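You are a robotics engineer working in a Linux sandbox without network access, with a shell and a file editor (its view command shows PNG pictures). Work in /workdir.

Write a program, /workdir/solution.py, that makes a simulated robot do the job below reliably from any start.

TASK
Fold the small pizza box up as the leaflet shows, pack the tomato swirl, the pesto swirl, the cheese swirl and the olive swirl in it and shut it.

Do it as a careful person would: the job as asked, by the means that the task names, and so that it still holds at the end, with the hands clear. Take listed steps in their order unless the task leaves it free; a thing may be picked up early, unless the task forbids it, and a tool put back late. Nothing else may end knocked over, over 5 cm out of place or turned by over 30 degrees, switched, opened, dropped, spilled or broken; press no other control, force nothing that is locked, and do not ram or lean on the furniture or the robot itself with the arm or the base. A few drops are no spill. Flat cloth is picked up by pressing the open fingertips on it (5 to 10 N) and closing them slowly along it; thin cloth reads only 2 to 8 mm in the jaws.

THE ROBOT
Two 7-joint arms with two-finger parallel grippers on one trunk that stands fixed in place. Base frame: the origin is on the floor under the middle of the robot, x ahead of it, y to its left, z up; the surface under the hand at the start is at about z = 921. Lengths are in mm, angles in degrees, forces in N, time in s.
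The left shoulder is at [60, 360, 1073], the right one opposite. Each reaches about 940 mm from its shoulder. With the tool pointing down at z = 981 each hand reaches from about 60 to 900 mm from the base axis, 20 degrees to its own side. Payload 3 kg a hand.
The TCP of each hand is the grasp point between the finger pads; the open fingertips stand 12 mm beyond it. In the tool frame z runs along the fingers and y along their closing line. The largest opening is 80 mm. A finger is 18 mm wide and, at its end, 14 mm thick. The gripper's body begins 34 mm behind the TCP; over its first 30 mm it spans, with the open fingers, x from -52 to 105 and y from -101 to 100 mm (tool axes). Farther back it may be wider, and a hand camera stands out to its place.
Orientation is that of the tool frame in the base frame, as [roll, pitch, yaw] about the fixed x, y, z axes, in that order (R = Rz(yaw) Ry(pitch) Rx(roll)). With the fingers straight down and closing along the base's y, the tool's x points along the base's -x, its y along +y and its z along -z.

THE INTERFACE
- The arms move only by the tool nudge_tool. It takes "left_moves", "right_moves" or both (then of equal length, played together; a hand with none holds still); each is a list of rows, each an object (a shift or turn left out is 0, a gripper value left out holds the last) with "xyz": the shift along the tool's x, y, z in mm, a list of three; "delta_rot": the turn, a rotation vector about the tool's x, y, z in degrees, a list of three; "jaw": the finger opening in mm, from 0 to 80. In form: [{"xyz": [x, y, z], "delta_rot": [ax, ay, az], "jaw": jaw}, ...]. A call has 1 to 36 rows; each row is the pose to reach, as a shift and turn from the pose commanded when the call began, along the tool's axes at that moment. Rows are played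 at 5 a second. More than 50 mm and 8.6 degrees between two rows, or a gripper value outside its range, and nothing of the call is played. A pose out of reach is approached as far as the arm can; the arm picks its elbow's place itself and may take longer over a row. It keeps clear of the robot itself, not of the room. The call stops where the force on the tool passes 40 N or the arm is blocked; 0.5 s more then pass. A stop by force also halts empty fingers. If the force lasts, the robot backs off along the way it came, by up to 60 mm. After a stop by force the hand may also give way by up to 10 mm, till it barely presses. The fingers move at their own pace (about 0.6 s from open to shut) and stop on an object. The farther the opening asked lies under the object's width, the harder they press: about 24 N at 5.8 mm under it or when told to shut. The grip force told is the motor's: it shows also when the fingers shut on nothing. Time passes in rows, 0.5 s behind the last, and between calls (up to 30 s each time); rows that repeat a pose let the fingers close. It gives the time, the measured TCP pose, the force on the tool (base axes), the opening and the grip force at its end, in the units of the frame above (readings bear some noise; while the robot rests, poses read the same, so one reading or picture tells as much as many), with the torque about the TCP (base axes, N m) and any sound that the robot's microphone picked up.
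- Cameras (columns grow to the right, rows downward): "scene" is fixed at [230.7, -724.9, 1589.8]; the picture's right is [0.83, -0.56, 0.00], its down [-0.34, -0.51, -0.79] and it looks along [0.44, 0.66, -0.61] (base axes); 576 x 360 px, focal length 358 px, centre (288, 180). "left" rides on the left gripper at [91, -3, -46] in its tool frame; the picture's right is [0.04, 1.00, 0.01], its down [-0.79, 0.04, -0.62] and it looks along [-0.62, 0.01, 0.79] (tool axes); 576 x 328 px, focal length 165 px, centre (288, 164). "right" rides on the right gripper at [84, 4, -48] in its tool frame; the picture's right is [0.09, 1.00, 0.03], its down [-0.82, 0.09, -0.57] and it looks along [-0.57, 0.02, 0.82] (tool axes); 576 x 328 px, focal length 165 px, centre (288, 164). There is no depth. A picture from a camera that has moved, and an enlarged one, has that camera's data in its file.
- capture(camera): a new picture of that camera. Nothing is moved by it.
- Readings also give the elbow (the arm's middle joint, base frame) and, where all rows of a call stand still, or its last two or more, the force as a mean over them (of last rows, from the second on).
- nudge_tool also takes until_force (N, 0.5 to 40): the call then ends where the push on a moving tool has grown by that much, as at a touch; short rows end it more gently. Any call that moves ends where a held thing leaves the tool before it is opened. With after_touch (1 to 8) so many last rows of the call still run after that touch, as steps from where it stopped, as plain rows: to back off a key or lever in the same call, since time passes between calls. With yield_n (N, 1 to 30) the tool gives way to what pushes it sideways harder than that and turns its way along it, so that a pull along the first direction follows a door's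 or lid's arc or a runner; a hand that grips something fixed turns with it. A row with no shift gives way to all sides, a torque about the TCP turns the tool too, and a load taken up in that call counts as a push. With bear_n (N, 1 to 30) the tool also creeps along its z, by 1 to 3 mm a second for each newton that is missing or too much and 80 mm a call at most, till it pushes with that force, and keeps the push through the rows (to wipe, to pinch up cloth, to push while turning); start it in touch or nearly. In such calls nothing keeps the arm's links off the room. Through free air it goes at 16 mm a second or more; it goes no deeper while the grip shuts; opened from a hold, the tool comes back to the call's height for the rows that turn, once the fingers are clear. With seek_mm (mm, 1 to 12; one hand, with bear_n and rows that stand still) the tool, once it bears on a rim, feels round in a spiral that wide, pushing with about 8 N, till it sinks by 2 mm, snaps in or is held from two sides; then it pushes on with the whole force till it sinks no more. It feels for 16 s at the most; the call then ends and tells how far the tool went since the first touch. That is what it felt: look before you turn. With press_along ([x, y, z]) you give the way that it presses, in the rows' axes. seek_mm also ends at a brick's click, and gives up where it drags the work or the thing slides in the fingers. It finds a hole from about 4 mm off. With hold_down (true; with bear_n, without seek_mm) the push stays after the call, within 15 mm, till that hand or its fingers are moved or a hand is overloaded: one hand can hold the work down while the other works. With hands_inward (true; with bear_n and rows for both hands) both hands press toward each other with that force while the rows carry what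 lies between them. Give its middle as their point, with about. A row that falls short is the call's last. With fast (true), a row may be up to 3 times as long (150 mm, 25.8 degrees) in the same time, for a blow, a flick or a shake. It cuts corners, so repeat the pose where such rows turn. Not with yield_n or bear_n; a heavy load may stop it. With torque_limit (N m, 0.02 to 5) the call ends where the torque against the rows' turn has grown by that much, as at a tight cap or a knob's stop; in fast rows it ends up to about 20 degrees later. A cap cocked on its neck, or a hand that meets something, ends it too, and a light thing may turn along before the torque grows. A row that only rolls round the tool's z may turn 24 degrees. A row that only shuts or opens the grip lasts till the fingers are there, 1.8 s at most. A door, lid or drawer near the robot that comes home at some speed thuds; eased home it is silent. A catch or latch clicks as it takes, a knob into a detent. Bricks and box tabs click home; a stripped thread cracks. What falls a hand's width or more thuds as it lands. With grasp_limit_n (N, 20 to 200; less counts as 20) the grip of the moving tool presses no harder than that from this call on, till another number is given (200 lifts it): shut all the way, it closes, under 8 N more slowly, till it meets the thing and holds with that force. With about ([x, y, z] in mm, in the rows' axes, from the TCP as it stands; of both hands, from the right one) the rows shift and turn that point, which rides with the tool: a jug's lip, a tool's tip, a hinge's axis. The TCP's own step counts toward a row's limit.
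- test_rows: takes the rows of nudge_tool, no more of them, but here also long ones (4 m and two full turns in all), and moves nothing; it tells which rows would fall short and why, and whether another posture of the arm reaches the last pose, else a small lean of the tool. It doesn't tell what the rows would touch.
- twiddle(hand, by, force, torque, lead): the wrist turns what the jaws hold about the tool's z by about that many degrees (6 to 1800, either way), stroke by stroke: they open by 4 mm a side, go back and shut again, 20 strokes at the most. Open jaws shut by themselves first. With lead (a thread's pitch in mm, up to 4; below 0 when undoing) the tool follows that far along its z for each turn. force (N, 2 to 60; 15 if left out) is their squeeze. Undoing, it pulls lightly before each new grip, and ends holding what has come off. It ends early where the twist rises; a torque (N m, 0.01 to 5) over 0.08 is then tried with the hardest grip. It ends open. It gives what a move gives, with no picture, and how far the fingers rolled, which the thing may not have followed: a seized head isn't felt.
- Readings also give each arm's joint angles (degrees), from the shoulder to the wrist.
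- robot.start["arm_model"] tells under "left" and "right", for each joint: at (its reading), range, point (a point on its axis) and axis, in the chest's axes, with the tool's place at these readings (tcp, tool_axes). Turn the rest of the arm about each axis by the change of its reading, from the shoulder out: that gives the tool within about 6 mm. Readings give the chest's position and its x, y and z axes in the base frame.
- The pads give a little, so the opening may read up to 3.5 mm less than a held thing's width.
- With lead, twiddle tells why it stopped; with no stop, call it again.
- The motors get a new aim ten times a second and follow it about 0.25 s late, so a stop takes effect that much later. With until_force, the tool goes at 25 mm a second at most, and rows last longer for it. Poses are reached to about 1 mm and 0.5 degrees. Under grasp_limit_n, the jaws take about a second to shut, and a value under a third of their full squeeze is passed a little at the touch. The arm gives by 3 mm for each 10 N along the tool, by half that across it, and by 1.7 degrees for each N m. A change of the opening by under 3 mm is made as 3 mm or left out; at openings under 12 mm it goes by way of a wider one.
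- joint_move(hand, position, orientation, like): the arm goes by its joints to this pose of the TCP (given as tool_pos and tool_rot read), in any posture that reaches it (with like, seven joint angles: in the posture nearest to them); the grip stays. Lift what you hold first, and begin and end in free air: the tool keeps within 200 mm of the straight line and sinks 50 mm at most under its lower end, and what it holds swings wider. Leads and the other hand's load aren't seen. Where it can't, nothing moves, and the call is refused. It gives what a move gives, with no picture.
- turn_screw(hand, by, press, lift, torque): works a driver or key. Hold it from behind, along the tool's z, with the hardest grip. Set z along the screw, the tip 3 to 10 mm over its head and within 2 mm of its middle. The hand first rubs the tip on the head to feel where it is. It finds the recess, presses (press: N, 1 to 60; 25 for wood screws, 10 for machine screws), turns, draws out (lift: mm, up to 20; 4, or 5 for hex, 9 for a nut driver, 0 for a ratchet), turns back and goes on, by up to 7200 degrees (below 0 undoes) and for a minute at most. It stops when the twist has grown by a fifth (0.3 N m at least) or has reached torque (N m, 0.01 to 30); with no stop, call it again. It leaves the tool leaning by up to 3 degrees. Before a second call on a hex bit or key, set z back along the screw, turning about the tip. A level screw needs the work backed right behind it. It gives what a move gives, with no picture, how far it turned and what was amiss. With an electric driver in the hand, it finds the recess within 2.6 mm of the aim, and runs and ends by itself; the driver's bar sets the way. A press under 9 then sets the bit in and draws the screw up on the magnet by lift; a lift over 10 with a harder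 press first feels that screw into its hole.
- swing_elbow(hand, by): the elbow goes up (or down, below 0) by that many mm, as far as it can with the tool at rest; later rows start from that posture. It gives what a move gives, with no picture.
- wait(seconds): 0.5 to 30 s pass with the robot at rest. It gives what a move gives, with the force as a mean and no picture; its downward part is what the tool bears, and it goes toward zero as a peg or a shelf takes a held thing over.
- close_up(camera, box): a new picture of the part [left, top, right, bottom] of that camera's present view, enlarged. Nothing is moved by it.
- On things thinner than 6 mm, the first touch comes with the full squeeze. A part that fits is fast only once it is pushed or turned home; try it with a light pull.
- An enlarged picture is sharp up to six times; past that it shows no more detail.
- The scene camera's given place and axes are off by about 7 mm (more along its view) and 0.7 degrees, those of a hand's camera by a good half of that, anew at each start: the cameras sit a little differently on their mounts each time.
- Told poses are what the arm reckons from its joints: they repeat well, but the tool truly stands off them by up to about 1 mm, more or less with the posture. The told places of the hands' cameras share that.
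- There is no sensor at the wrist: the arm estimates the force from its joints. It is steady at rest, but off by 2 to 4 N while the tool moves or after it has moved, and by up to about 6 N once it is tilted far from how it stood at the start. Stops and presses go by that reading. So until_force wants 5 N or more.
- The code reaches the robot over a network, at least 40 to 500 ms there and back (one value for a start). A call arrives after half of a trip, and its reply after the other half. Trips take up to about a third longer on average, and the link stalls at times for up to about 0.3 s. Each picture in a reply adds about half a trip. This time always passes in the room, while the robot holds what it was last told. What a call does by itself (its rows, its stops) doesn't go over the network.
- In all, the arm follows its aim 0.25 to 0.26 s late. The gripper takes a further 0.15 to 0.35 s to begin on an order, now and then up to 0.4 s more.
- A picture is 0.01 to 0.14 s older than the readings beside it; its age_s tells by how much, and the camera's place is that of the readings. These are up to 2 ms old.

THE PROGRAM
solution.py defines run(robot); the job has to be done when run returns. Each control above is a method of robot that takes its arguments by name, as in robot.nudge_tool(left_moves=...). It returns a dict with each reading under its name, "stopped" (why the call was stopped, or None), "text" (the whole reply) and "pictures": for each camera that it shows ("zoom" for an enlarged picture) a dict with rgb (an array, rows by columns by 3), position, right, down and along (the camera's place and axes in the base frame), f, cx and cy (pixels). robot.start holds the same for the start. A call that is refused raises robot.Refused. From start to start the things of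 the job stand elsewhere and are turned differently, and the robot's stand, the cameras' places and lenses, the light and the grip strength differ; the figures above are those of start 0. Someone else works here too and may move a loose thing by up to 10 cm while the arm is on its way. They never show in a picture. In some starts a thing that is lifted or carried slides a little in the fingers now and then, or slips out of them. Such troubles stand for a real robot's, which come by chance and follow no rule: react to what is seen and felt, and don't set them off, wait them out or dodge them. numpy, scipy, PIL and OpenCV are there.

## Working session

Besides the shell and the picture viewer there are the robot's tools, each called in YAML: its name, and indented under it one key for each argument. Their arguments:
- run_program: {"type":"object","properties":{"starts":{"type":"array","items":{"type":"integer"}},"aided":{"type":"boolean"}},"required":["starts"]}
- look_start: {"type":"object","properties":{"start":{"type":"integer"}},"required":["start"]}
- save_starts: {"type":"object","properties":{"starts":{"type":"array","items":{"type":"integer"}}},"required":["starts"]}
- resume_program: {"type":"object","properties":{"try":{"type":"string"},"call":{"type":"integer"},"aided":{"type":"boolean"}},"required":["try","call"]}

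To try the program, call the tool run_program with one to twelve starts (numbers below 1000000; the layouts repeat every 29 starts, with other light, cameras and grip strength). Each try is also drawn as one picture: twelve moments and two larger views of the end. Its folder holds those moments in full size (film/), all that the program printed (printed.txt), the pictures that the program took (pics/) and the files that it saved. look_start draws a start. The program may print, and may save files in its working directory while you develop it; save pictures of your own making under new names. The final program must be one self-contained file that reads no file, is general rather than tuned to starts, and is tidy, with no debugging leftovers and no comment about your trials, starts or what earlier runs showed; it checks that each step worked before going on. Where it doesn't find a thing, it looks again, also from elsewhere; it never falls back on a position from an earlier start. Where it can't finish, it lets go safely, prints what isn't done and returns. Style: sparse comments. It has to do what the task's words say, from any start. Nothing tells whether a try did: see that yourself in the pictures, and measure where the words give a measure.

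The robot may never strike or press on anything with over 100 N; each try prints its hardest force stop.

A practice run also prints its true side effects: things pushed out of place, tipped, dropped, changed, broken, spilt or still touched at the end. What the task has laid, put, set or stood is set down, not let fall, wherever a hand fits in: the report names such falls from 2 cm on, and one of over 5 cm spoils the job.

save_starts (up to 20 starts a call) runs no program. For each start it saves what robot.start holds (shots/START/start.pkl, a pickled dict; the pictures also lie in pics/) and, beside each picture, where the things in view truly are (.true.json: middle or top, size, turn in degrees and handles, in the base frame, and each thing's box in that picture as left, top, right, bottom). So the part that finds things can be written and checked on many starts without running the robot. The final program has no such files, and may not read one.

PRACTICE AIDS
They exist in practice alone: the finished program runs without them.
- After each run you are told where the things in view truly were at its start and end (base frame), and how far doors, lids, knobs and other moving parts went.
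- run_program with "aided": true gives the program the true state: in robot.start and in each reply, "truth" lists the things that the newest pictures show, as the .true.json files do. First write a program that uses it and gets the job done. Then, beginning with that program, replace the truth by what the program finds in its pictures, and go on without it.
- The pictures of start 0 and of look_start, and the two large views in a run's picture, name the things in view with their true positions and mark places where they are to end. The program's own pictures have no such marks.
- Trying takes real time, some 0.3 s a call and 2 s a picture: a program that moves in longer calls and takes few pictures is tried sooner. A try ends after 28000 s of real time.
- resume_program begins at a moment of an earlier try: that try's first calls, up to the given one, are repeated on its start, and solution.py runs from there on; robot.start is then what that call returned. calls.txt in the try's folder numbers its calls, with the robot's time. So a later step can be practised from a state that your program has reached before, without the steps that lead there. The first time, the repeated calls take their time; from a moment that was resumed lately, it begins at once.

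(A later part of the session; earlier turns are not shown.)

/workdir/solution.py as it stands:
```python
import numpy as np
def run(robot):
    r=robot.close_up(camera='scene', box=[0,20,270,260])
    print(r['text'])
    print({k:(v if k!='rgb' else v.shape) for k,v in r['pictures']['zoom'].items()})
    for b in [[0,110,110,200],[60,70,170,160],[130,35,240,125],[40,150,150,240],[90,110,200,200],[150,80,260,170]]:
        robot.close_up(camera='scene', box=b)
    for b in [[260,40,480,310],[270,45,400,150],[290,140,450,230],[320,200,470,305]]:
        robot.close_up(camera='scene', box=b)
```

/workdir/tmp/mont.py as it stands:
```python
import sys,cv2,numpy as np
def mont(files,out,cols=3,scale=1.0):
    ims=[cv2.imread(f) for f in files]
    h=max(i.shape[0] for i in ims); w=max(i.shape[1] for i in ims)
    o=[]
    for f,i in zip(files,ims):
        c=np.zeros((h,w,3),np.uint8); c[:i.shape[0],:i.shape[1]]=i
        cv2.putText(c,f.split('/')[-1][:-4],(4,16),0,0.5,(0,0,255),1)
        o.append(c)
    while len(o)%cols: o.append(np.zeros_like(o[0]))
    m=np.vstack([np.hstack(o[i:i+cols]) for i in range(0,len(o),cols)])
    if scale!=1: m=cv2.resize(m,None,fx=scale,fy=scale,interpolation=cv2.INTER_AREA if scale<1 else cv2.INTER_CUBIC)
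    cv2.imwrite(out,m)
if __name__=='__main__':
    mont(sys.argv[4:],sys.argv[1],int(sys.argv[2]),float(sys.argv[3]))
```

View /workdir/tmp/a.png

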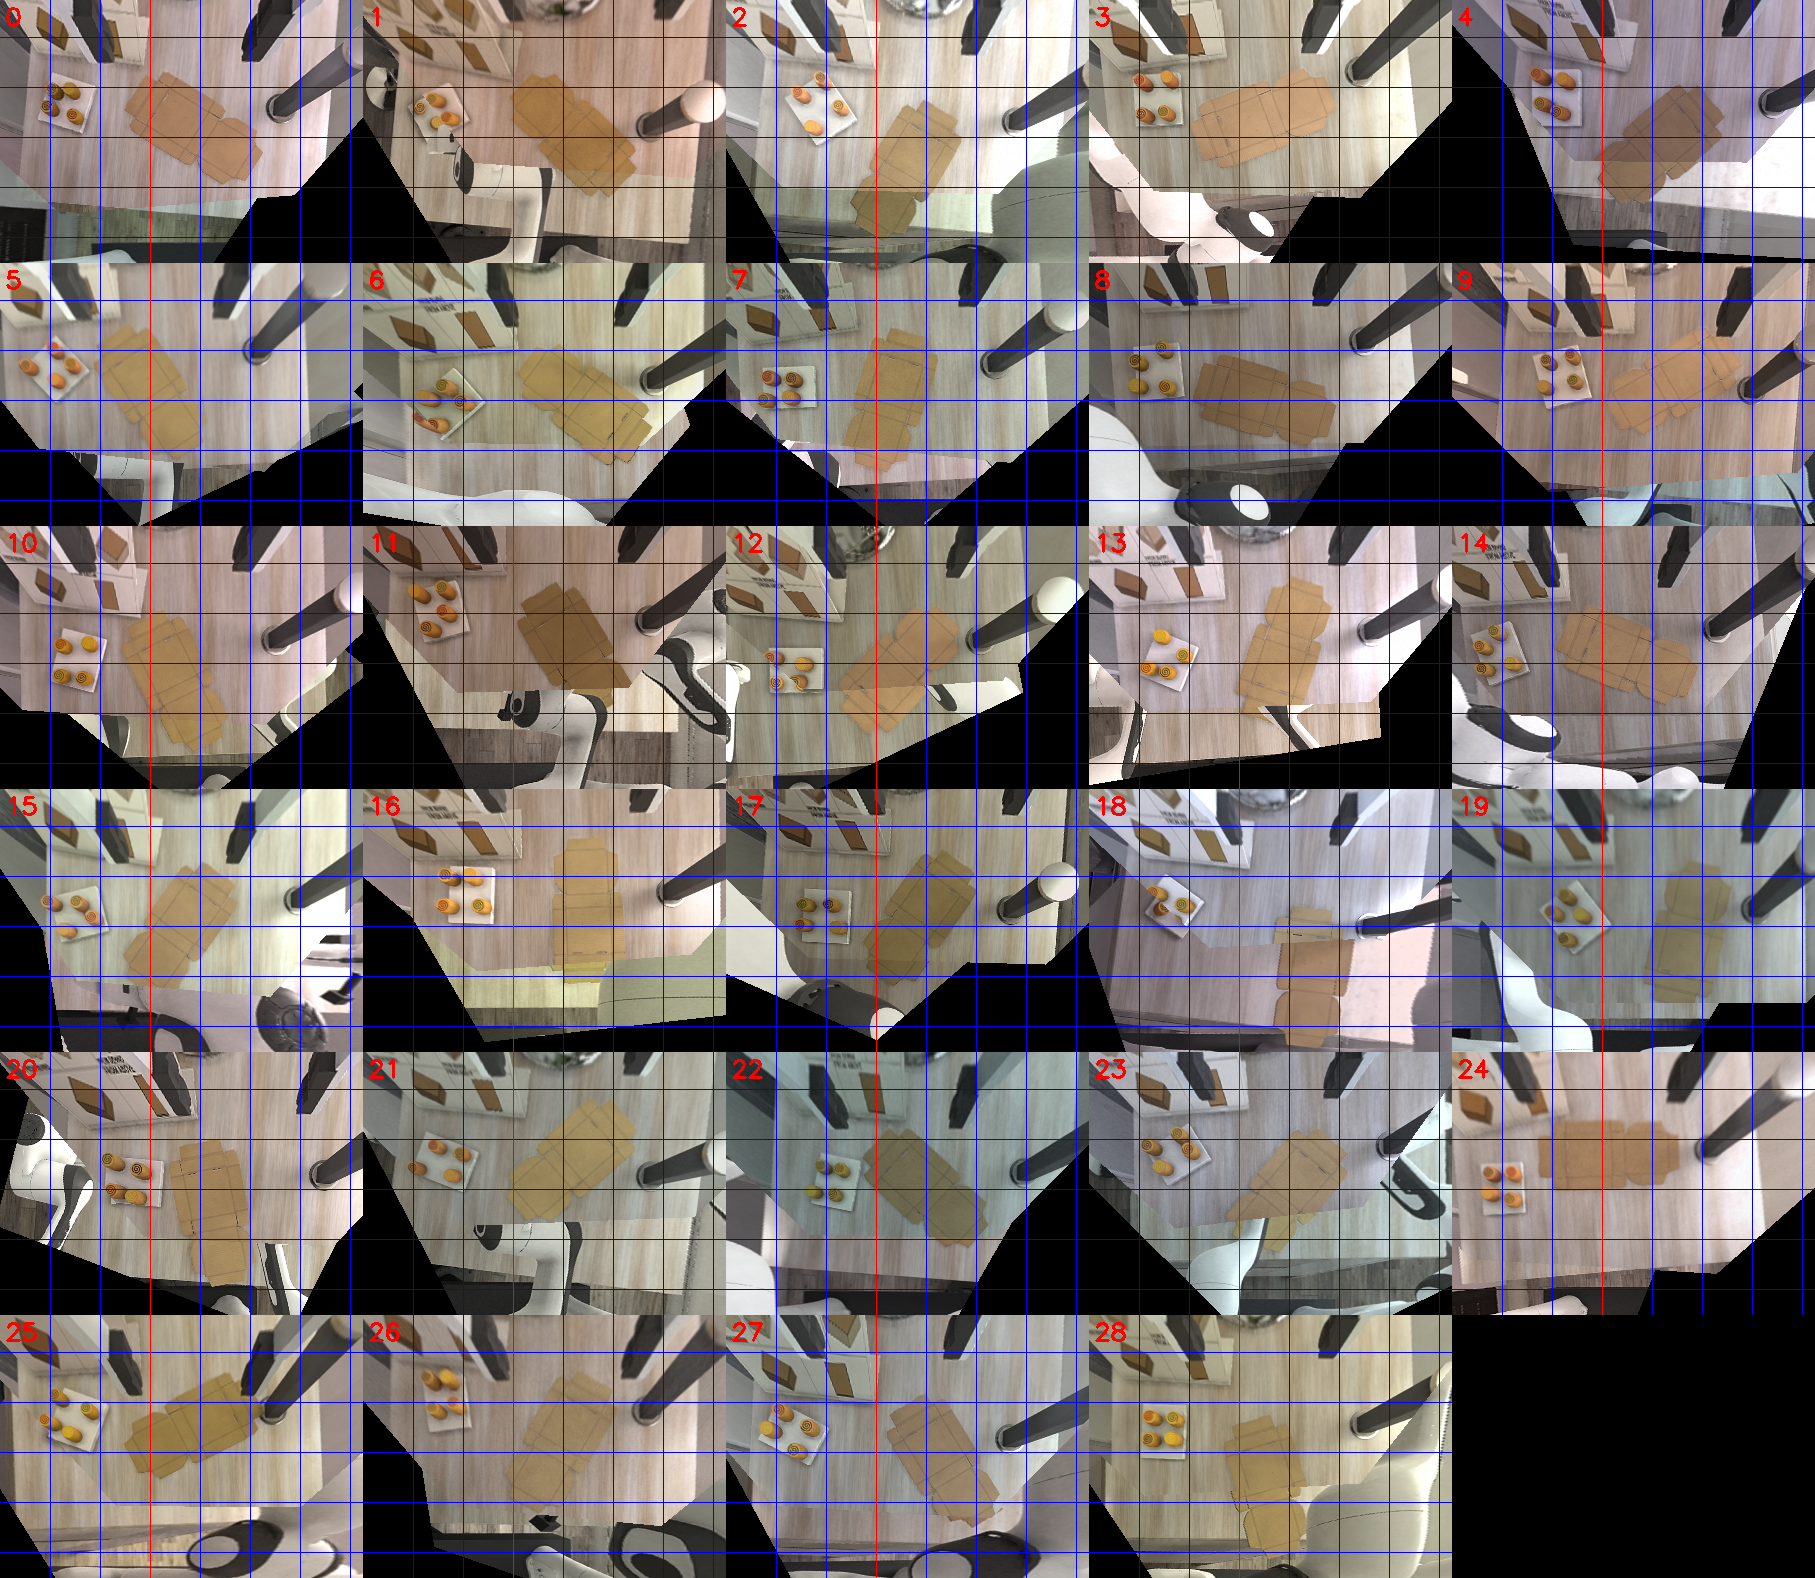

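```bash
cd /workdir; mkdir -p src; cat > src/core.py <<'E'
import numpy as np
import cv2
from scipy.spatial.transform import Rotation as Rot

SIDES = ('left', 'right')
X, Y, Z = np.eye(3)


def vec(*a):
    return np.array(a, float)


def unit(v):
    return np.asarray(v, float) / np.linalg.norm(v)


def turn(axis, deg):
    return Rot.from_rotvec(unit(axis) * np.radians(deg)).as_matrix()


def rotvec(R):
    return np.degrees(Rot.from_matrix(R).as_rotvec())


def down(yaw):
    """Fingers straight down, hand camera toward the robot at yaw 0."""
    return turn(Z, yaw) @ np.diag([-1., 1., -1.])


class Rig:
    def __init__(self, robot):
        self.robot = robot
        self.last = robot.start
        self.cmd = {s: self.pose(s) for s in SIDES}
        self.jaw = {s: float(self.last[s + '_opening']) for s in SIDES}

    def pose(self, s):
        return (np.array(self.last[s + '_tool_pos'], float),
                Rot.from_euler('xyz', self.last[s + '_tool_rot'], degrees=True).as_matrix())

    def force(self, s):
        return np.array(self.last[s + '_force'], float)

    def dense(self, s, way, mm, deg):
        p, R = self.cmd[s]
        out = []
        for w in way:
            q, Q = w[0], w[1]
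            rv = rotvec(R.T @ Q)
            n = int(max(1, np.ceil(np.linalg.norm(q - p) / mm - 1e-6), np.ceil(np.linalg.norm(rv) / deg - 1e-6)))
            for i in range(1, n + 1):
                out.append((p + (q - p) * i / n, R @ Rot.from_rotvec(rv * i / n, degrees=True).as_matrix(),
                            w[2] if len(w) > 2 else None))
            p, R = q, Q
        return out

    def go(self, mm=40, deg=8, left=None, right=None, **opt):
        ways = {s: self.dense(s, w, mm, deg) for s, w in (('left', left), ('right', right)) if w}
        n = max(len(w) for w in ways.values())
        for w in ways.values():
            w += [w[-1]] * (n - len(w))
        i = 0
        while i < n:
            m = min(36, n - i)
            for s, w in ways.items():
                for k in range(m):
                    if np.linalg.norm(rotvec(self.cmd[s][1].T @ w[i + k][1])) > 160:
                        m = min(m, k)
                        break
            args = {}
            for s, w in ways.items():
                p, R = self.cmd[s]
                rows = []
                for q, Q, jaw in w[i:i + m]:
                    row = {'xyz': (R.T @ (q - p)).tolist(), 'delta_rot': rotvec(R.T @ Q).tolist()}
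                    if jaw is not None:
                        row['jaw'] = self.jaw[s] = float(jaw)
                    rows.append(row)
                args[s + '_moves'] = rows
            self.last = self.robot.nudge_tool(**args, **opt)
            i += m
            for s, w in ways.items():
                self.cmd[s] = self.pose(s) if self.last['stopped'] else w[i - 1][:2]
            if self.last['stopped']:
                return False
        return True
E
cat > mk.sh <<'E'
#!/bin/bash
cd /workdir; cat "$@" > solution.py; python3 -m py_compile solution.py
E
chmod +x mk.sh
cat > src/e1.py <<'E'

def pix(c,P):
    q=P-c['position']; z=q@c['along']
    return np.array([c['cx']+c['f']*(q@c['right'])/z,c['cy']+c['f']*(q@c['down'])/z])
def run(robot):
    g=Rig(robot); c=robot.start['pictures']['scene']
    print(c['position'],c['along'])
    p=vec(450,-450,1230)
    d=p-c['position']; az=np.degrees(np.arctan2(d[1],d[0])); print(az)
    for yaw,jaw in [(az,80),(az,0),(az-90,0)]:
        g.go(right=[(p,down(yaw),jaw)]+[(p,down(yaw),jaw)]*3)
        print(g.last['text'], list(g.last['pictures']), g.last.keys())
        u=pix(c,p+vec(0,0,60)); robot.close_up(camera='scene',box=[int(u[0]-110),max(0,int(u[1]-69)),int(u[0]+110),int(u[1]+69)])
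        u=pix(c,p+vec(0,0,15)); robot.close_up(camera='scene',box=[int(u[0]-48),int(u[1]-30),int(u[0]+48),int(u[1]+30)])
E
./mk.sh src/core.py src/e1.py
```

```text
(no output)
```

run_program:
  starts: [6]

```text
start 6: the program ran to its end; ended at 10 s after 9 calls; force stops 0; side effects: none; picture: runs/004_start6/film.png
truly, at the start (base frame, mm): small pizza box middle [543.0, -342.0, 933.0], turned -36.0 degrees; tomato swirl middle [493.0, 261.0, 957.0], turned 113.0 degrees; small pizza box inside top [544.0, -341.0, 935.0], turned -36.0 degrees; pesto swirl middle [629.0, 225.0, 957.0], turned -148.0 degrees; cheese swirl middle [589.0, 292.0, 957.0], turned -141.0 degrees; olive swirl middle [574.0, 162.0, 957.0], turned -171.0 degrees; small pizza box left back ear middle [521.0, -182.0, 933.0], turned to 0.0 degrees (shut 90.0, open 0.0); small pizza box back wall middle [612.0, -248.0, 933.0], turned to -0.0 degrees (shut 90.0, open 0.0); small pizza box left lid wing middle [598.0, -94.0, 933.0], turned to 0.0 degrees (shut 90.0, open 0.0); small pizza box lid middle [678.0, -157.0, 933.0], turned to 0.0 degrees (shut 90.0, open 0.0); small pizza box left side middle [452.0, -276.0, 933.0], turned to 0.0 degrees (shut 90.0, open 0.0); small serving board middle [581.0, 247.0, 938.0], turned 42.0 degrees; small pizza box right back ear middle [702.0, -314.0, 933.0], turned to 0.0 degrees (shut 90.0, open 0.0); small pizza box right lid wing middle [762.0, -215.0, 933.0], turned to 0.0 degrees (shut 90.0, open 0.0); small pizza box right side middle [634.0, -409.0, 933.0], turned to 0.0 degrees (shut 90.0, open 0.0); small pizza box lid flap middle [741.0, -70.0, 933.0], turned to 0.0 degrees (shut 90.0, open 0.0)
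truly, at the end (base frame, mm): small pizza box middle [543.0, -342.0, 933.0], turned -36.0 degrees; tomato swirl middle [493.0, 261.0, 957.0], turned 113.0 degrees; small pizza box inside top [544.0, -341.0, 935.0], turned -36.0 degrees; pesto swirl middle [629.0, 225.0, 957.0], turned -148.0 degrees; cheese swirl middle [589.0, 292.0, 957.0], turned -141.0 degrees; olive swirl middle [574.0, 162.0, 957.0], turned -171.0 degrees; small serving board middle [581.0, 247.0, 938.0], turned 42.0 degrees; small pizza box wall top middle [457.0, -461.0, 933.0], turned to -0.0 degrees (shut 90.0, open 0.0); small pizza box front wall middle [474.0, -437.0, 933.0], turned to -0.0 degrees (shut 90.0, open 0.0); small pizza box inner wall middle [440.0, -484.0, 933.0], turned to -0.0 degrees (shut 90.0, open 0.0); small pizza box left front ear middle [383.0, -371.0, 933.0], turned to -0.0 degrees (shut 90.0, open 0.0); small pizza box right front ear middle [564.0, -503.0, 933.0], turned to -0.0 degrees (shut 90.0, open 0.0); box leaflet middle [866.0, 200.0, 1064.0], turned -84.0 degrees; pop-up socket tower middle [675.0, -558.0, 996.0], slid to 160.0 (shut 0.0, open -6.0); small pizza box left side middle [452.0, -276.0, 933.0], turned to 0.0 degrees (shut 90.0, open 0.0); small pizza box right side middle [634.0, -409.0, 933.0], turned to 0.0 degrees (shut 90.0, open 0.0)
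truly, parts that move: small pizza box left back ear turns from 90 (shut) to 0 (open) degrees: 0 at the start, 0 to 0 on the way, 0 at the end; small pizza box back wall turns from 90 (shut) to 0 (open) degrees: -0 at the start, -0 to -0 on the way, -0 at the end; small pizza box left lid wing turns from 90 (shut) to 0 (open) degrees: 0 at the start, 0 to 0 on the way, 0 at the end; small pizza box lid turns from 90 (shut) to 0 (open) degrees: 0 at the start, 0 to 0 on the way, 0 at the end; small pizza box left side turns from 90 (shut) to 0 (open) degrees: 0 at the start, 0 to 0 on the way, 0 at the end; small pizza box right back ear turns from 90 (shut) to 0 (open) degrees: 0 at the start, 0 to 0 on the way, 0 at the end; small pizza box right lid wing turns from 90 (shut) to 0 (open) degrees: 0 at the start, 0 to 0 on the way, 0 at the end; small pizza box right side turns from 90 (shut) to 0 (open) degrees: 0 at the start, 0 to 0 on the way, 0 at the end
17.3, 1202.8]
left_tool_rot: [179.9, 0.0, -180.0]
left_force: [1.4, 1.3, 2.5]
left_mean force: [1.41, 1.33, 2.6]
left_moment: [-0.08, 0.13, 0.03]
left_opening: 80.0
left_gripper_force: 0.0
left_joint angles: [4.9, -0.1, -0.5, 99.2, -0.1, 80.9, 4.4]
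left_elbow: [141.9, 353.8, 1389.0]
right_tool_pos: [450.0, -450.0, 1230.3]
right_tool_rot: [179.9, 0.0, -141.1]
right_force: [-1.4, 2.3, 0.6]
right_mean force: [-1.43, 2.32, 0.6]
right_moment: [-0.05, -0.09, 0.07]
right_opening: 0.0
right_gripper_force: 16.4
right_joint angles: [6.6, -29.5, -14.9, 123.5, -7.3, 85.4, -44.7]
right_elbow: [-22.8, -391.2, 1387.0]
right joints allow a turn about the tool's z of: [180.0, -220.0]
chest position: [0.2, 0.2, 1073.0]
chest axes: [[1.0, 0.0, 0.0], [0.0, 1.0, 0.0], [0.0, 0.0, 1.0]] [] dict_keys(['stopped', 'text', 'time_s', 'left_tool_pos', 'left_tool_rot', 'left_force', 'left_mean force', 'left_moment', 'left_opening', 'left_gripper_force', 'left_joint angles', 'left_elbow', 'right_tool_pos', 'right_tool_rot', 'right_force', 'right_mean force', 'right_moment', 'right_opening', 'right_gripper_force', 'right_joint angles', 'right_elbow', "right joints allow a turn about the tool's z of", 'chest position', 'chest axes', 'pictures'])
time_s: 9.3
left_tool_pos: [620.4, 317.3, 1202.8]
left_tool_rot: [179.9, 0.0, -180.0]
left_force: [1.4, 1.3, 2.6]
left_mean force: [1.43, 1.36, 2.6]
left_moment: [-0.08, 0.12, 0.01]
left_opening: 80.0
left_gripper_force: 0.1
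left_joint angles: [4.9, -0.1, -0.5, 99.2, -0.1, 80.9, 4.4]
left_elbow: [141.9, 353.8, 1389.0]
right_tool_pos: [450.3, -449.7, 1230.2]
right_tool_rot: [-180.0, 0.2, 129.2]
right_force: [0.5, 2.7, 0.4]
right_mean force: [0.35, 2.78, 0.46]
right_moment: [-0.23, -0.03, 0.06]
right_opening: 0.0
right_gripper_force: 16.0
right_joint angles: [-11.4, -28.5, -1.2, 123.8, -0.7, 84.5, 38.5]
right_elbow: [-16.9, -346.1, 1390.2]
right joints allow a turn about the tool's z of: [90.0, -310.0]
chest position: [0.2, 0.2, 1073.0]
chest axes: [[1.0, 0.0, 0.0], [0.0, 1.0, 0.0], [0.0, 0.0, 1.0]] [] dict_keys(['stopped', 'text', 'time_s', 'left_tool_pos', 'left_tool_rot', 'left_force', 'left_mean force', 'left_moment', 'left_opening', 'left_gripper_force', 'left_joint angles', 'left_elbow', 'right_tool_pos', 'right_tool_rot', 'right_force', 'right_mean force', 'right_moment', 'right_opening', 'right_gripper_force', 'right_joint angles', 'right_elbow', "right joints allow a turn about the tool's z of", 'chest position', 'chest axes', 'pictures'])
```

```bash
cd /workdir; ls runs/004_start6/pics; python3 tmp/mont.py tmp/a.png 2 1.3 runs/004_start6/pics/*zoom.png
```

```text
000_left.json
000_left.png
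000_right.json
000_right.png
000_scene.json
000_scene.png
002_zoom.json
002_zoom.png
003_zoom.json
003_zoom.png
006_zoom.json
006_zoom.png
007_zoom.json
007_zoom.png
009_zoom.json
009_zoom.png
010_zoom.json
010_zoom.png
```

View /workdir/tmp/a.png

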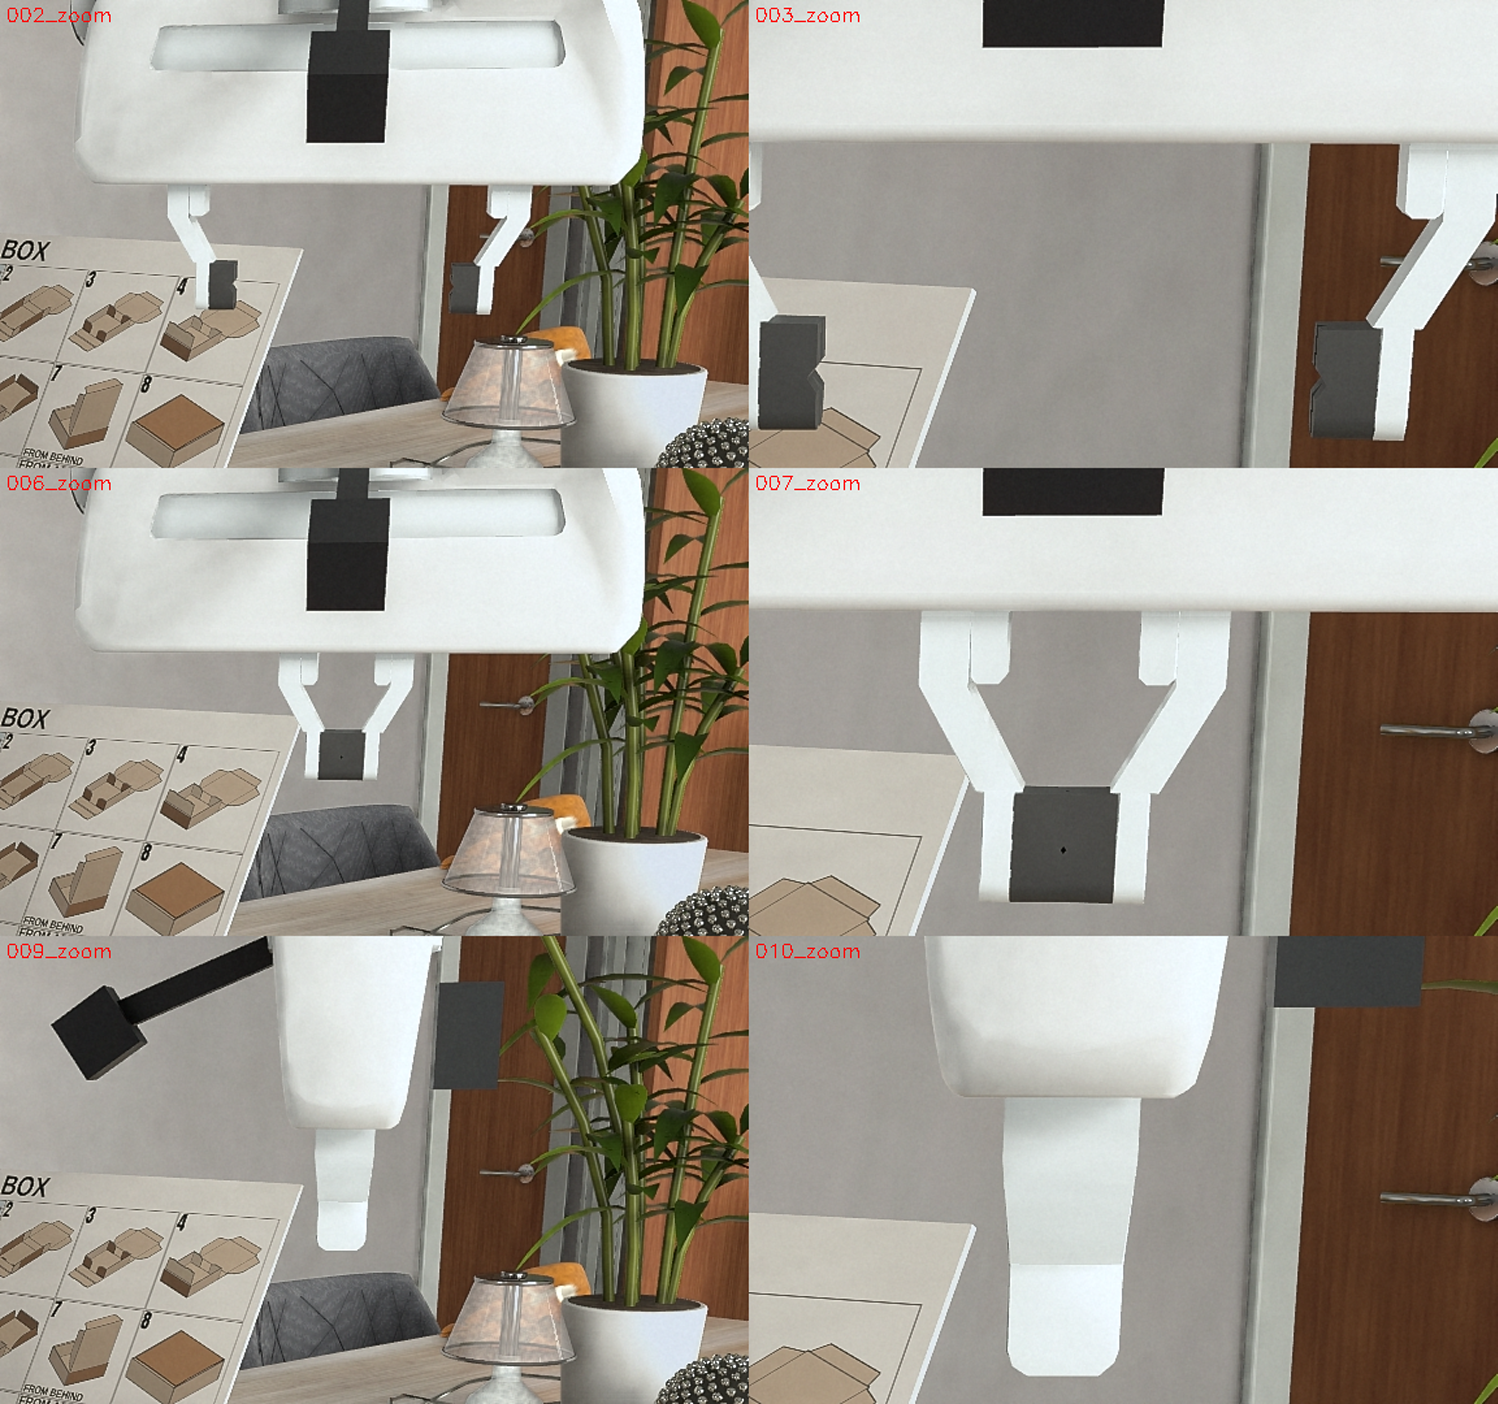

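```bash
cd /workdir; cat > src/dev.py <<'E'

np.set_printoptions(precision=1, suppress=True, linewidth=200)
PIV = {'back wall': (0, 91.6), 'front wall': (0, -91.6), 'inner wall': (0, -149.6), 'left back ear': (-112.7, 88.3), 'right back ear': (112.7, 88.3),
       'left front ear': (-112.7, -88.3), 'right front ear': (112.7, -88.3), 'left lid wing': (-82.8, 229.3), 'right lid wing': (81.6, 229.3),
       'left side': (-86.5, 0), 'right side': (86.5, 0), 'lid': (0, 142.7), 'lid flap': (0, 315.8), 'wall top': (0, -142.5)}
def things(r):
    t = r.get('truth') or []
    if isinstance(t, dict): t = t.get('things', t)
    return {x['name'].replace('small pizza box ', ''): x for x in t}
def true_frame(r, flat=True):
    T = things(r); b = T['small pizza box']
    A = [(0, 0)]; B = [b['centre'][:2]]
    for n, p in PIV.items():
        if n in T and (flat or n in ('back wall', 'front wall', 'left side', 'right side')): A.append(p); B.append(T[n]['pivot'][:2])
    A = np.array(A, float); B = np.array(B, float)
    a = A - A.mean(0); c = B - B.mean(0)
    yaw = np.degrees(np.arctan2((a[:, 0] * c[:, 1] - a[:, 1] * c[:, 0]).sum(), (a * c).sum())) if len(A) > 2 else b['yaw']
    R = turn(Z, yaw)
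    return np.append(B.mean(0) - R[:2, :2] @ A.mean(0), b['foot_top_z'][0]), R
def show(g, tag='', cam='scene', box=None):
    r = g.robot.close_up(camera=cam, box=box) if box else g.robot.capture(camera=cam)
    T = things(r); b = T.get('small pizza box', {})
    print('##', tag, 't', r.get('time_s'), b.get('centre'), b.get('yaw'), b.get('tilt'), {''.join(w[0] for w in n.split()) + n[-1]: t['now'] for n, t in T.items() if 'now' in t and n in PIV})
    return r
def pix(c, P):
    q = P - c['position']; z = q @ c['along']
    return np.array([c['cx'] + c['f'] * (q @ c['right']) / z, c['cy'] + c['f'] * (q @ c['down']) / z])
def zoom(g, P, tag='', w=200):
    c = g.scene; u = pix(c, P); h = w * 0.625
    u = np.clip(u, [w / 2, h / 2], [576 - w / 2, 360 - h / 2])
    return show(g, tag, 'scene', [int(u[0] - w / 2), int(u[1] - h / 2), int(u[0] + w / 2), int(u[1] + h / 2)])
E
cat > src/e2.py <<'E'

def run(robot):
    g=Rig(robot); g.scene=robot.start['pictures']['scene']
    o,B=true_frame(robot.start); print(o,rotvec(B))
    W=lambda x,y,z:o+B@vec(x,y,z)
    def st(tag):
        print(tag,g.last['stopped'],*[f"| {s[0]} tip {B.T@(g.pose(s)[0]+12*g.pose(s)[1][:,2]-o)} F {B.T@g.force(s)}" for s in SIDES])
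    def P(x,y,z,R): return (W(x,y,z)-12*R[:,2],R)
    RR=B@down(0)   # camera toward -x
    RL=B@turn(Y,10)@down(180)
    g.go(left=[P(165,0,150,RL)+(0,),P(165,0,20,RL)],right=[P(-60,0,150,RR)+(0,),P(-60,0,20,RR)]); st('above')
    g.go(right=[P(-60,0,-5,RR)],mm=3,until_force=8); st('touch R'); print(g.last['text'][:300])
    p,R=g.cmd['right']; g.go(right=[(p-3*Z,R)]*2); st('press R')
    g.go(left=[P(165,0,-5,RL)],mm=3,until_force=6); st('touch L')
    p,R=g.cmd['left']; g.go(left=[(p+20*Z,R)]*2); st('up20')
    g.go(left=[(p,R)]*2); st('down20')
    z0=(B.T@(p+12*R[:,2]-o))[2]
    for x in (150,148,146,145): g.go(left=[P(x,0,z0,RL)]*2); st(f'x{x}')
    zoom(g,W(100,0,0),'edge',120)
    for a in (5,10,15,20,30,40):
        r=49.5
        g.go(left=[P(86.5+r*np.cos(np.radians(a))+9,0,z0+r*np.sin(np.radians(a)),RL)]*2,mm=3); st(f'a{a}')
        if a in (10,20,40): zoom(g,W(100,0,0),f'a{a}',120)
E
./mk.sh src/core.py src/dev.py src/e2.py
```

```text
(no output)
```

run_program:
  starts: [7]
  aided: true

```text
start 7: the program ran to its end; ended at 25 s after 20 calls; force stops 0; side effects: bake box is still touched; picture: runs/005_start7/film.png
truly, at the start (base frame, mm): small pizza box middle [677.0, -73.0, 928.0], turned 73.0 degrees; tomato swirl middle [681.0, 392.0, 949.0], turned -135.0 degrees; small pizza box inside top [675.0, -72.0, 929.0], turned 73.0 degrees; pesto swirl middle [599.0, 409.0, 949.0], turned 52.0 degrees; cheese swirl middle [607.0, 316.0, 949.0], turned -156.0 degrees; olive swirl middle [675.0, 306.0, 949.0], turned 124.0 degrees; small pizza box back wall middle [565.0, -38.0, 928.0], turned to -0.0 degrees (shut 90.0, open 0.0); small pizza box left back ear middle [532.0, -145.0, 928.0], turned to 0.0 degrees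 (shut 90.0, open 0.0); small pizza box lid middle [458.0, -5.0, 928.0], turned to 0.0 degrees (shut 90.0, open 0.0); small pizza box left lid wing middle [424.0, -101.0, 928.0], turned to 0.0 degrees (shut 90.0, open 0.0); small pizza box left side middle [643.0, -180.0, 928.0], turned to 0.0 degrees (shut 90.0, open 0.0); small pizza box right back ear middle [598.0, 69.0, 928.0], turned to 0.0 degrees (shut 90.0, open 0.0); small serving board middle [654.0, 341.0, 932.0], turned 2.0 degrees; small pizza box right lid wing middle [485.0, 94.0, 928.0], turned to 0.0 degrees (shut 90.0, open 0.0); small pizza box right side middle [710.0, 35.0, 928.0], turned to 0.0 degrees (shut 90.0, open 0.0); small pizza box lid flap middle [355.0, 27.0, 928.0], turned to 0.0 degrees (shut 90.0, open 0.0)
truly, at the end (base frame, mm): small pizza box middle [677.0, -72.0, 928.0], turned 73.0 degrees; tomato swirl middle [681.0, 392.0, 949.0], turned -135.0 degrees; small pizza box inside top [676.0, -72.0, 930.0], turned 73.0 degrees; pesto swirl middle [599.0, 409.0, 949.0], turned 52.0 degrees; cheese swirl middle [607.0, 316.0, 949.0], turned -156.0 degrees; olive swirl middle [675.0, 306.0, 949.0], turned 124.0 degrees; small pizza box right side middle [710.0, 35.0, 928.0], turned to -0.0 degrees (shut 90.0, open 0.0); small pizza box left side middle [644.0, -180.0, 928.0], turned to 0.0 degrees (shut 90.0, open 0.0); small pizza box right back ear middle [599.0, 69.0, 928.0], turned to 0.0 degrees (shut 90.0, open 0.0); small pizza box right front ear middle [823.0, 0.0, 928.0], turned to 0.0 degrees (shut 90.0, open 0.0); small pizza box left back ear middle [533.0, -145.0, 928.0], turned to 0.0 degrees (shut 90.0, open 0.0); small pizza box left front ear middle [757.0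, -214.0, 928.0], turned to 0.0 degrees (shut 90.0, open 0.0); small pizza box back wall middle [565.0, -38.0, 928.0], turned to -0.0 degrees (shut 90.0, open 0.0); small pizza box front wall middle [790.0, -107.0, 928.0], turned to 0.0 degrees (shut 90.0, open 0.0); small pizza box wall top middle [817.0, -115.0, 928.0], turned to -0.0 degrees (shut 90.0, open 0.0); small pizza box inner wall middle [844.0, -124.0, 928.0], turned to -0.0 degrees (shut 90.0, open 0.0)
truly, parts that move: small pizza box back wall turns from 90 (shut) to 0 (open) degrees: -0 at the start, -0 to -0 on the way, -0 at the end; small pizza box left back ear turns from 90 (shut) to 0 (open) degrees: 0 at the start, 0 to 0 on the way, 0 at the end; small pizza box lid turns from 90 (shut) to 0 (open) degrees: 0 at the start, 0 to 0 on the way, 0 at the end; small pizza box left lid wing turns from 90 (shut) to 0 (open) degrees: 0 at the start, 0 to 0 on the way, 0 at the end; small pizza box left side turns from 90 (shut) to 0 (open) degrees: 0 at the start, 0 to 0 on the way, 0 at the end; small pizza box right back ear turns from 90 (shut) to 0 (open) degrees: 0 at the start, 0 to 0 on the way, 0 at the end; small pizza box right lid wing turns from 90 (shut) to 0 (open) degrees: 0 at the start, 0 to 0 on the way, 0 at the end; small pizza box right side turns from 90 (shut) to 0 (open) degrees: 0 at the start, 0 to 0 on the way, -0 at the end
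, 0.7, 1.2]
left_moment: [-0.14, 0.09, -0.15]
left_opening: 0.0
left_gripper_force: 19.2
left_joint angles: [16.9, 36.7, 4.3, 82.5, 8.5, 60.7, -91.1]
left_elbow: [302.0, 279.8, 1277.0]
right_tool_pos:
press R None | l tip [164.4   0.3  20.8] F [ 1.1 -1.4  1.4] | r tip [-59.6  -0.2   3.8] F [-1.3  0.3  7.9]
touch L stopped in row 9 (left hand): the force on the tool changed by as much as was asked; the commanded pose now lies on the row's line, as far along as the tool got | l tip [164.4   0.8   2.1] F [ 0.6 -0.9  1.6] | r tip [-59.6  -0.2   3.9] F [ 0.  -0.7  1.9]
up20 None | l tip [164.2  -0.1  21.8] F [ 0.1 -0.2 -0.1] | r tip [-59.5  -0.3   3.9] F [-0.4 -0.4  3.2]
down20 None | l tip [165.4   0.7   2.3] F [-0.3 -1.7  1.1] | r tip [-59.5  -0.2   4. ] F [ 0.6 -1.4  2. ]
x150 None | l tip [150.4  -0.1   2.2] F [-0.3 -0.2  0. ] | r tip [-59.7  -0.2   3.9] F [ 0.6 -1.1  2.5]
x148 None | l tip [148.   -1.1   2.1] F [-0.4 -0.  -0.6] | r tip [-59.5  -0.3   3.9] F [ 0.5 -1.2  2.4]
x146 None | l tip [146.2  -0.4   2.2] F [-0.2 -0.9  1.1] | r tip [-59.5  -0.3   3.9] F [ 0.4 -1.1  2.3]
x145 None | l tip [145.   -1.1   2.5] F [-0.1 -0.7  1.8] | r tip [-59.5  -0.3   3.9] F [ 0.5 -1.2  2.2]
## edge t None [677.0, -73.0, 928.0] 73.0 0 {'rse': -0.0, 'lse': 0.0, 'rfer': 0.0, 'rber': 0.0, 'lber': 0.0, 'lfer': 0.0, 'bwl': -0.0, 'fwl': 0.0, 'wtp': -0.0, 'iwl': -0.0}
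a5 None | l tip [144.9  -0.8   6.2] F [-0.2 -0.1  0.6] | r tip [-59.5  -0.3   3.9] F [ 0.4 -1.4  2.4]
a10 None | l tip [145.1  -0.8  10.4] F [0.2 0.3 0. ] | r tip [-59.5  -0.3   3.9] F [ 0.5 -1.3  2.5]
## a10 t None [677.0, -73.0, 928.0] 73.0 0 {'rse': -0.0, 'lse': 0.0, 'rfer': 0.0, 'rber': 0.0, 'lber': 0.0, 'lfer': 0.0, 'bwl': -0.0, 'fwl': 0.0, 'wtp': -0.0, 'iwl': -0.0}
a15 None | l tip [144.   -0.3  14.7] F [-0.8  0.4 -0.5] | r tip [-59.5  -0.3   3.9] F [ 0.4 -1.1  2.4]
a20 None | l tip [142.2  -0.7  18.5] F [-0.6 -0.8  0.6] | r tip [-59.5  -0.3   3.9] F [ 0.6 -1.3  2.4]
## a20 t None [677.0, -72.0, 928.0] 73.0 0 {'rse': -0.0, 'lse': 0.0, 'rber': 0.0, 'rfer': 0.0, 'lber': 0.0, 'lfer': 0.0, 'bwl': -0.0, 'fwl': 0.0, 'wtp': -0.0, 'iwl': -0.0}
a30 None | l tip [138.6  -0.1  26.6] F [ 1.2  0.3 -0.7] | r tip [-59.5  -0.3   3.9] F [ 0.3 -1.3  2.5]
a40 None | l tip [133.1  -0.5  34.1] F [ 0.4 -0.8 -0.9] | r tip [-59.5  -0.3   3.9] F [ 0.5 -1.4  2.4]
## a40 t None [677.0, -72.0, 928.0] 73.0 0 {'rse': -0.0, 'lse': 0.0, 'rber': 0.0, 'rfer': 0.0, 'lber': 0.0, 'lfer': 0.0, 'bwl': -0.0, 'fwl': 0.0, 'wtp': -0.0, 'iwl': -0.0}
```

```bash
cd /workdir; head -c 900 runs/005_start7/printed.txt; python3 tmp/mont.py tmp/a.png 2 1 runs/005_start7/pics/*zoom.png
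```

```text
[676.6 -72.7 926. ] [ 0.   0.  72.7]
above None | l tip [164.3   0.1  21. ] F [ 0.8 -1.   1.5] | r tip [-59.8   0.1  20.4] F [ 1.7 -0.5  1.3]
touch R stopped in row 9 (right hand): the force on the tool changed by as much as was asked; the commanded pose now lies on the row's line, as far along as the tool got | l tip [164.4   0.2  20.6] F [ 1.2 -1.6  1.2] | r tip [-59.6  -0.2   3.9] F [-0.  -0.9  3. ]
time_s: 6.5
left_tool_pos: [726.0, 86.3, 958.4]
left_tool_rot: [-179.9, 10.0, 72.8]
left_force: [1.9, 0.7, 1.2]
left_moment: [-0.14, 0.09, -0.15]
left_opening: 0.0
left_gripper_force: 19.2
left_joint angles: [16.9, 36.7, 4.3, 82.5, 8.5, 60.7, -91.1]
left_elbow: [302.0, 279.8, 1277.0]
right_tool_pos:
press R None | l tip [164.4   0.3  20.8] F [ 1.1 -1.4  1.4] | r tip [-59.6  -0.2   3.8] F [-1.3  0.3  7.9]
touch L stopped in row 9 (left hand): the force on the tool changed by as much as was 
```

View /workdir/tmp/a.png

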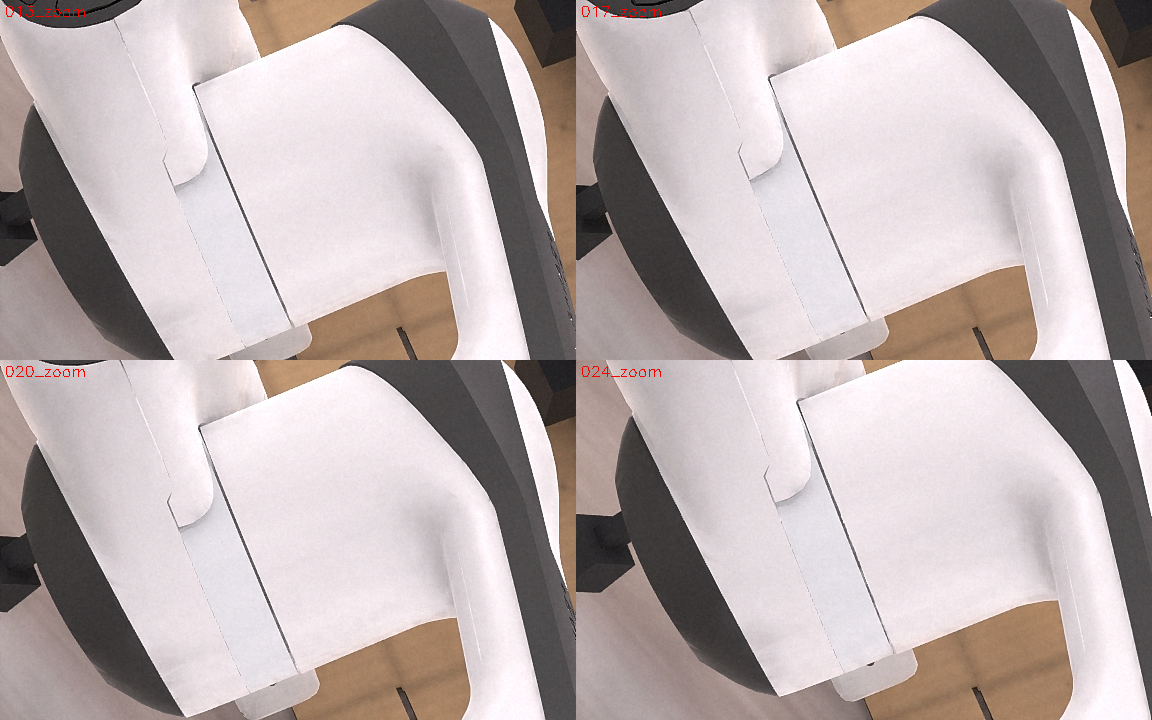

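```bash
cd /workdir; cat > src/e2.py <<'E'

def run(robot):
    import time
    g=Rig(robot); g.scene=robot.start['pictures']['scene']
    o,B=true_frame(robot.start); print(o,rotvec(B))
    W=lambda x,y,z:o+B@vec(x,y,z)
    def st(tag):
        print(tag,(g.last['stopped'] or '')[:17],*[f"| {s[0]} {B.T@(g.pose(s)[0]+12*g.pose(s)[1][:,2]-o)} F {B.T@g.force(s)}" for s in SIDES])
    def P(x,y,z,R): return (W(x,y,z)-12*R[:,2],R)
    RR=B@turn(Y,-20)@down(0)   # camera toward -x
    RL=B@turn(Y,0)@down(180)
    g.go(left=[P(165,0,150,RL)+(0,),P(165,0,20,RL)],right=[P(-70,0,150,RR)+(0,),P(-70,0,8,RR)]); st('above')
    g.go(right=[P(-70,0,8,RR)]*8,bear_n=15,hold_down=True,press_along=(RR.T@-Z).tolist()); st('hold R')
    def ang():
        T=things(robot.capture(camera='left')); return T['right side']['now'],T['small pizza box']['centre']
    for name,RL,off,jaw in [('xside0',B@down(180),9,0),('pad3',B@turn(Y,3)@down(90),-40,80),('xside30',B@turn(Y,30)@down(180),8,0)]:
        g.go(left=[P(137.5+off+12,0,40,RL)+(jaw,),P(137.5+off+12,0,12,RL)])
        g.go(left=[P(137.5+off+12,0,-5,RL)],mm=2,until_force=6); st(name+' touch')
        p,R=g.cmd['left']; z0=(B.T@(p+12*R[:,2]-o))[2]
        g.go(left=[P(137.5+off-8,0,z0,RL)],mm=1.5,until_force=6); st('edge')
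        p,R=g.cmd['left']; x0=(B.T@(p+12*R[:,2]-o))[0]
        arc=lambda a,r:P(x0-51+r*np.cos(np.radians(a)),0,z0+r*np.sin(np.radians(a)),RL)
        g.go(left=[arc(0,50)]*2); st('push')
        for a in (5,10,20):
            g.go(left=[arc(a,50-a/10)]*2,mm=3); st(f'a{a}')
        print(ang())
        g.go(left=[P(137.5+off+25,0,40,RL)]); print('released',ang())
E
./mk.sh src/core.py src/dev.py src/e2.py
```

```text
(no output)
```

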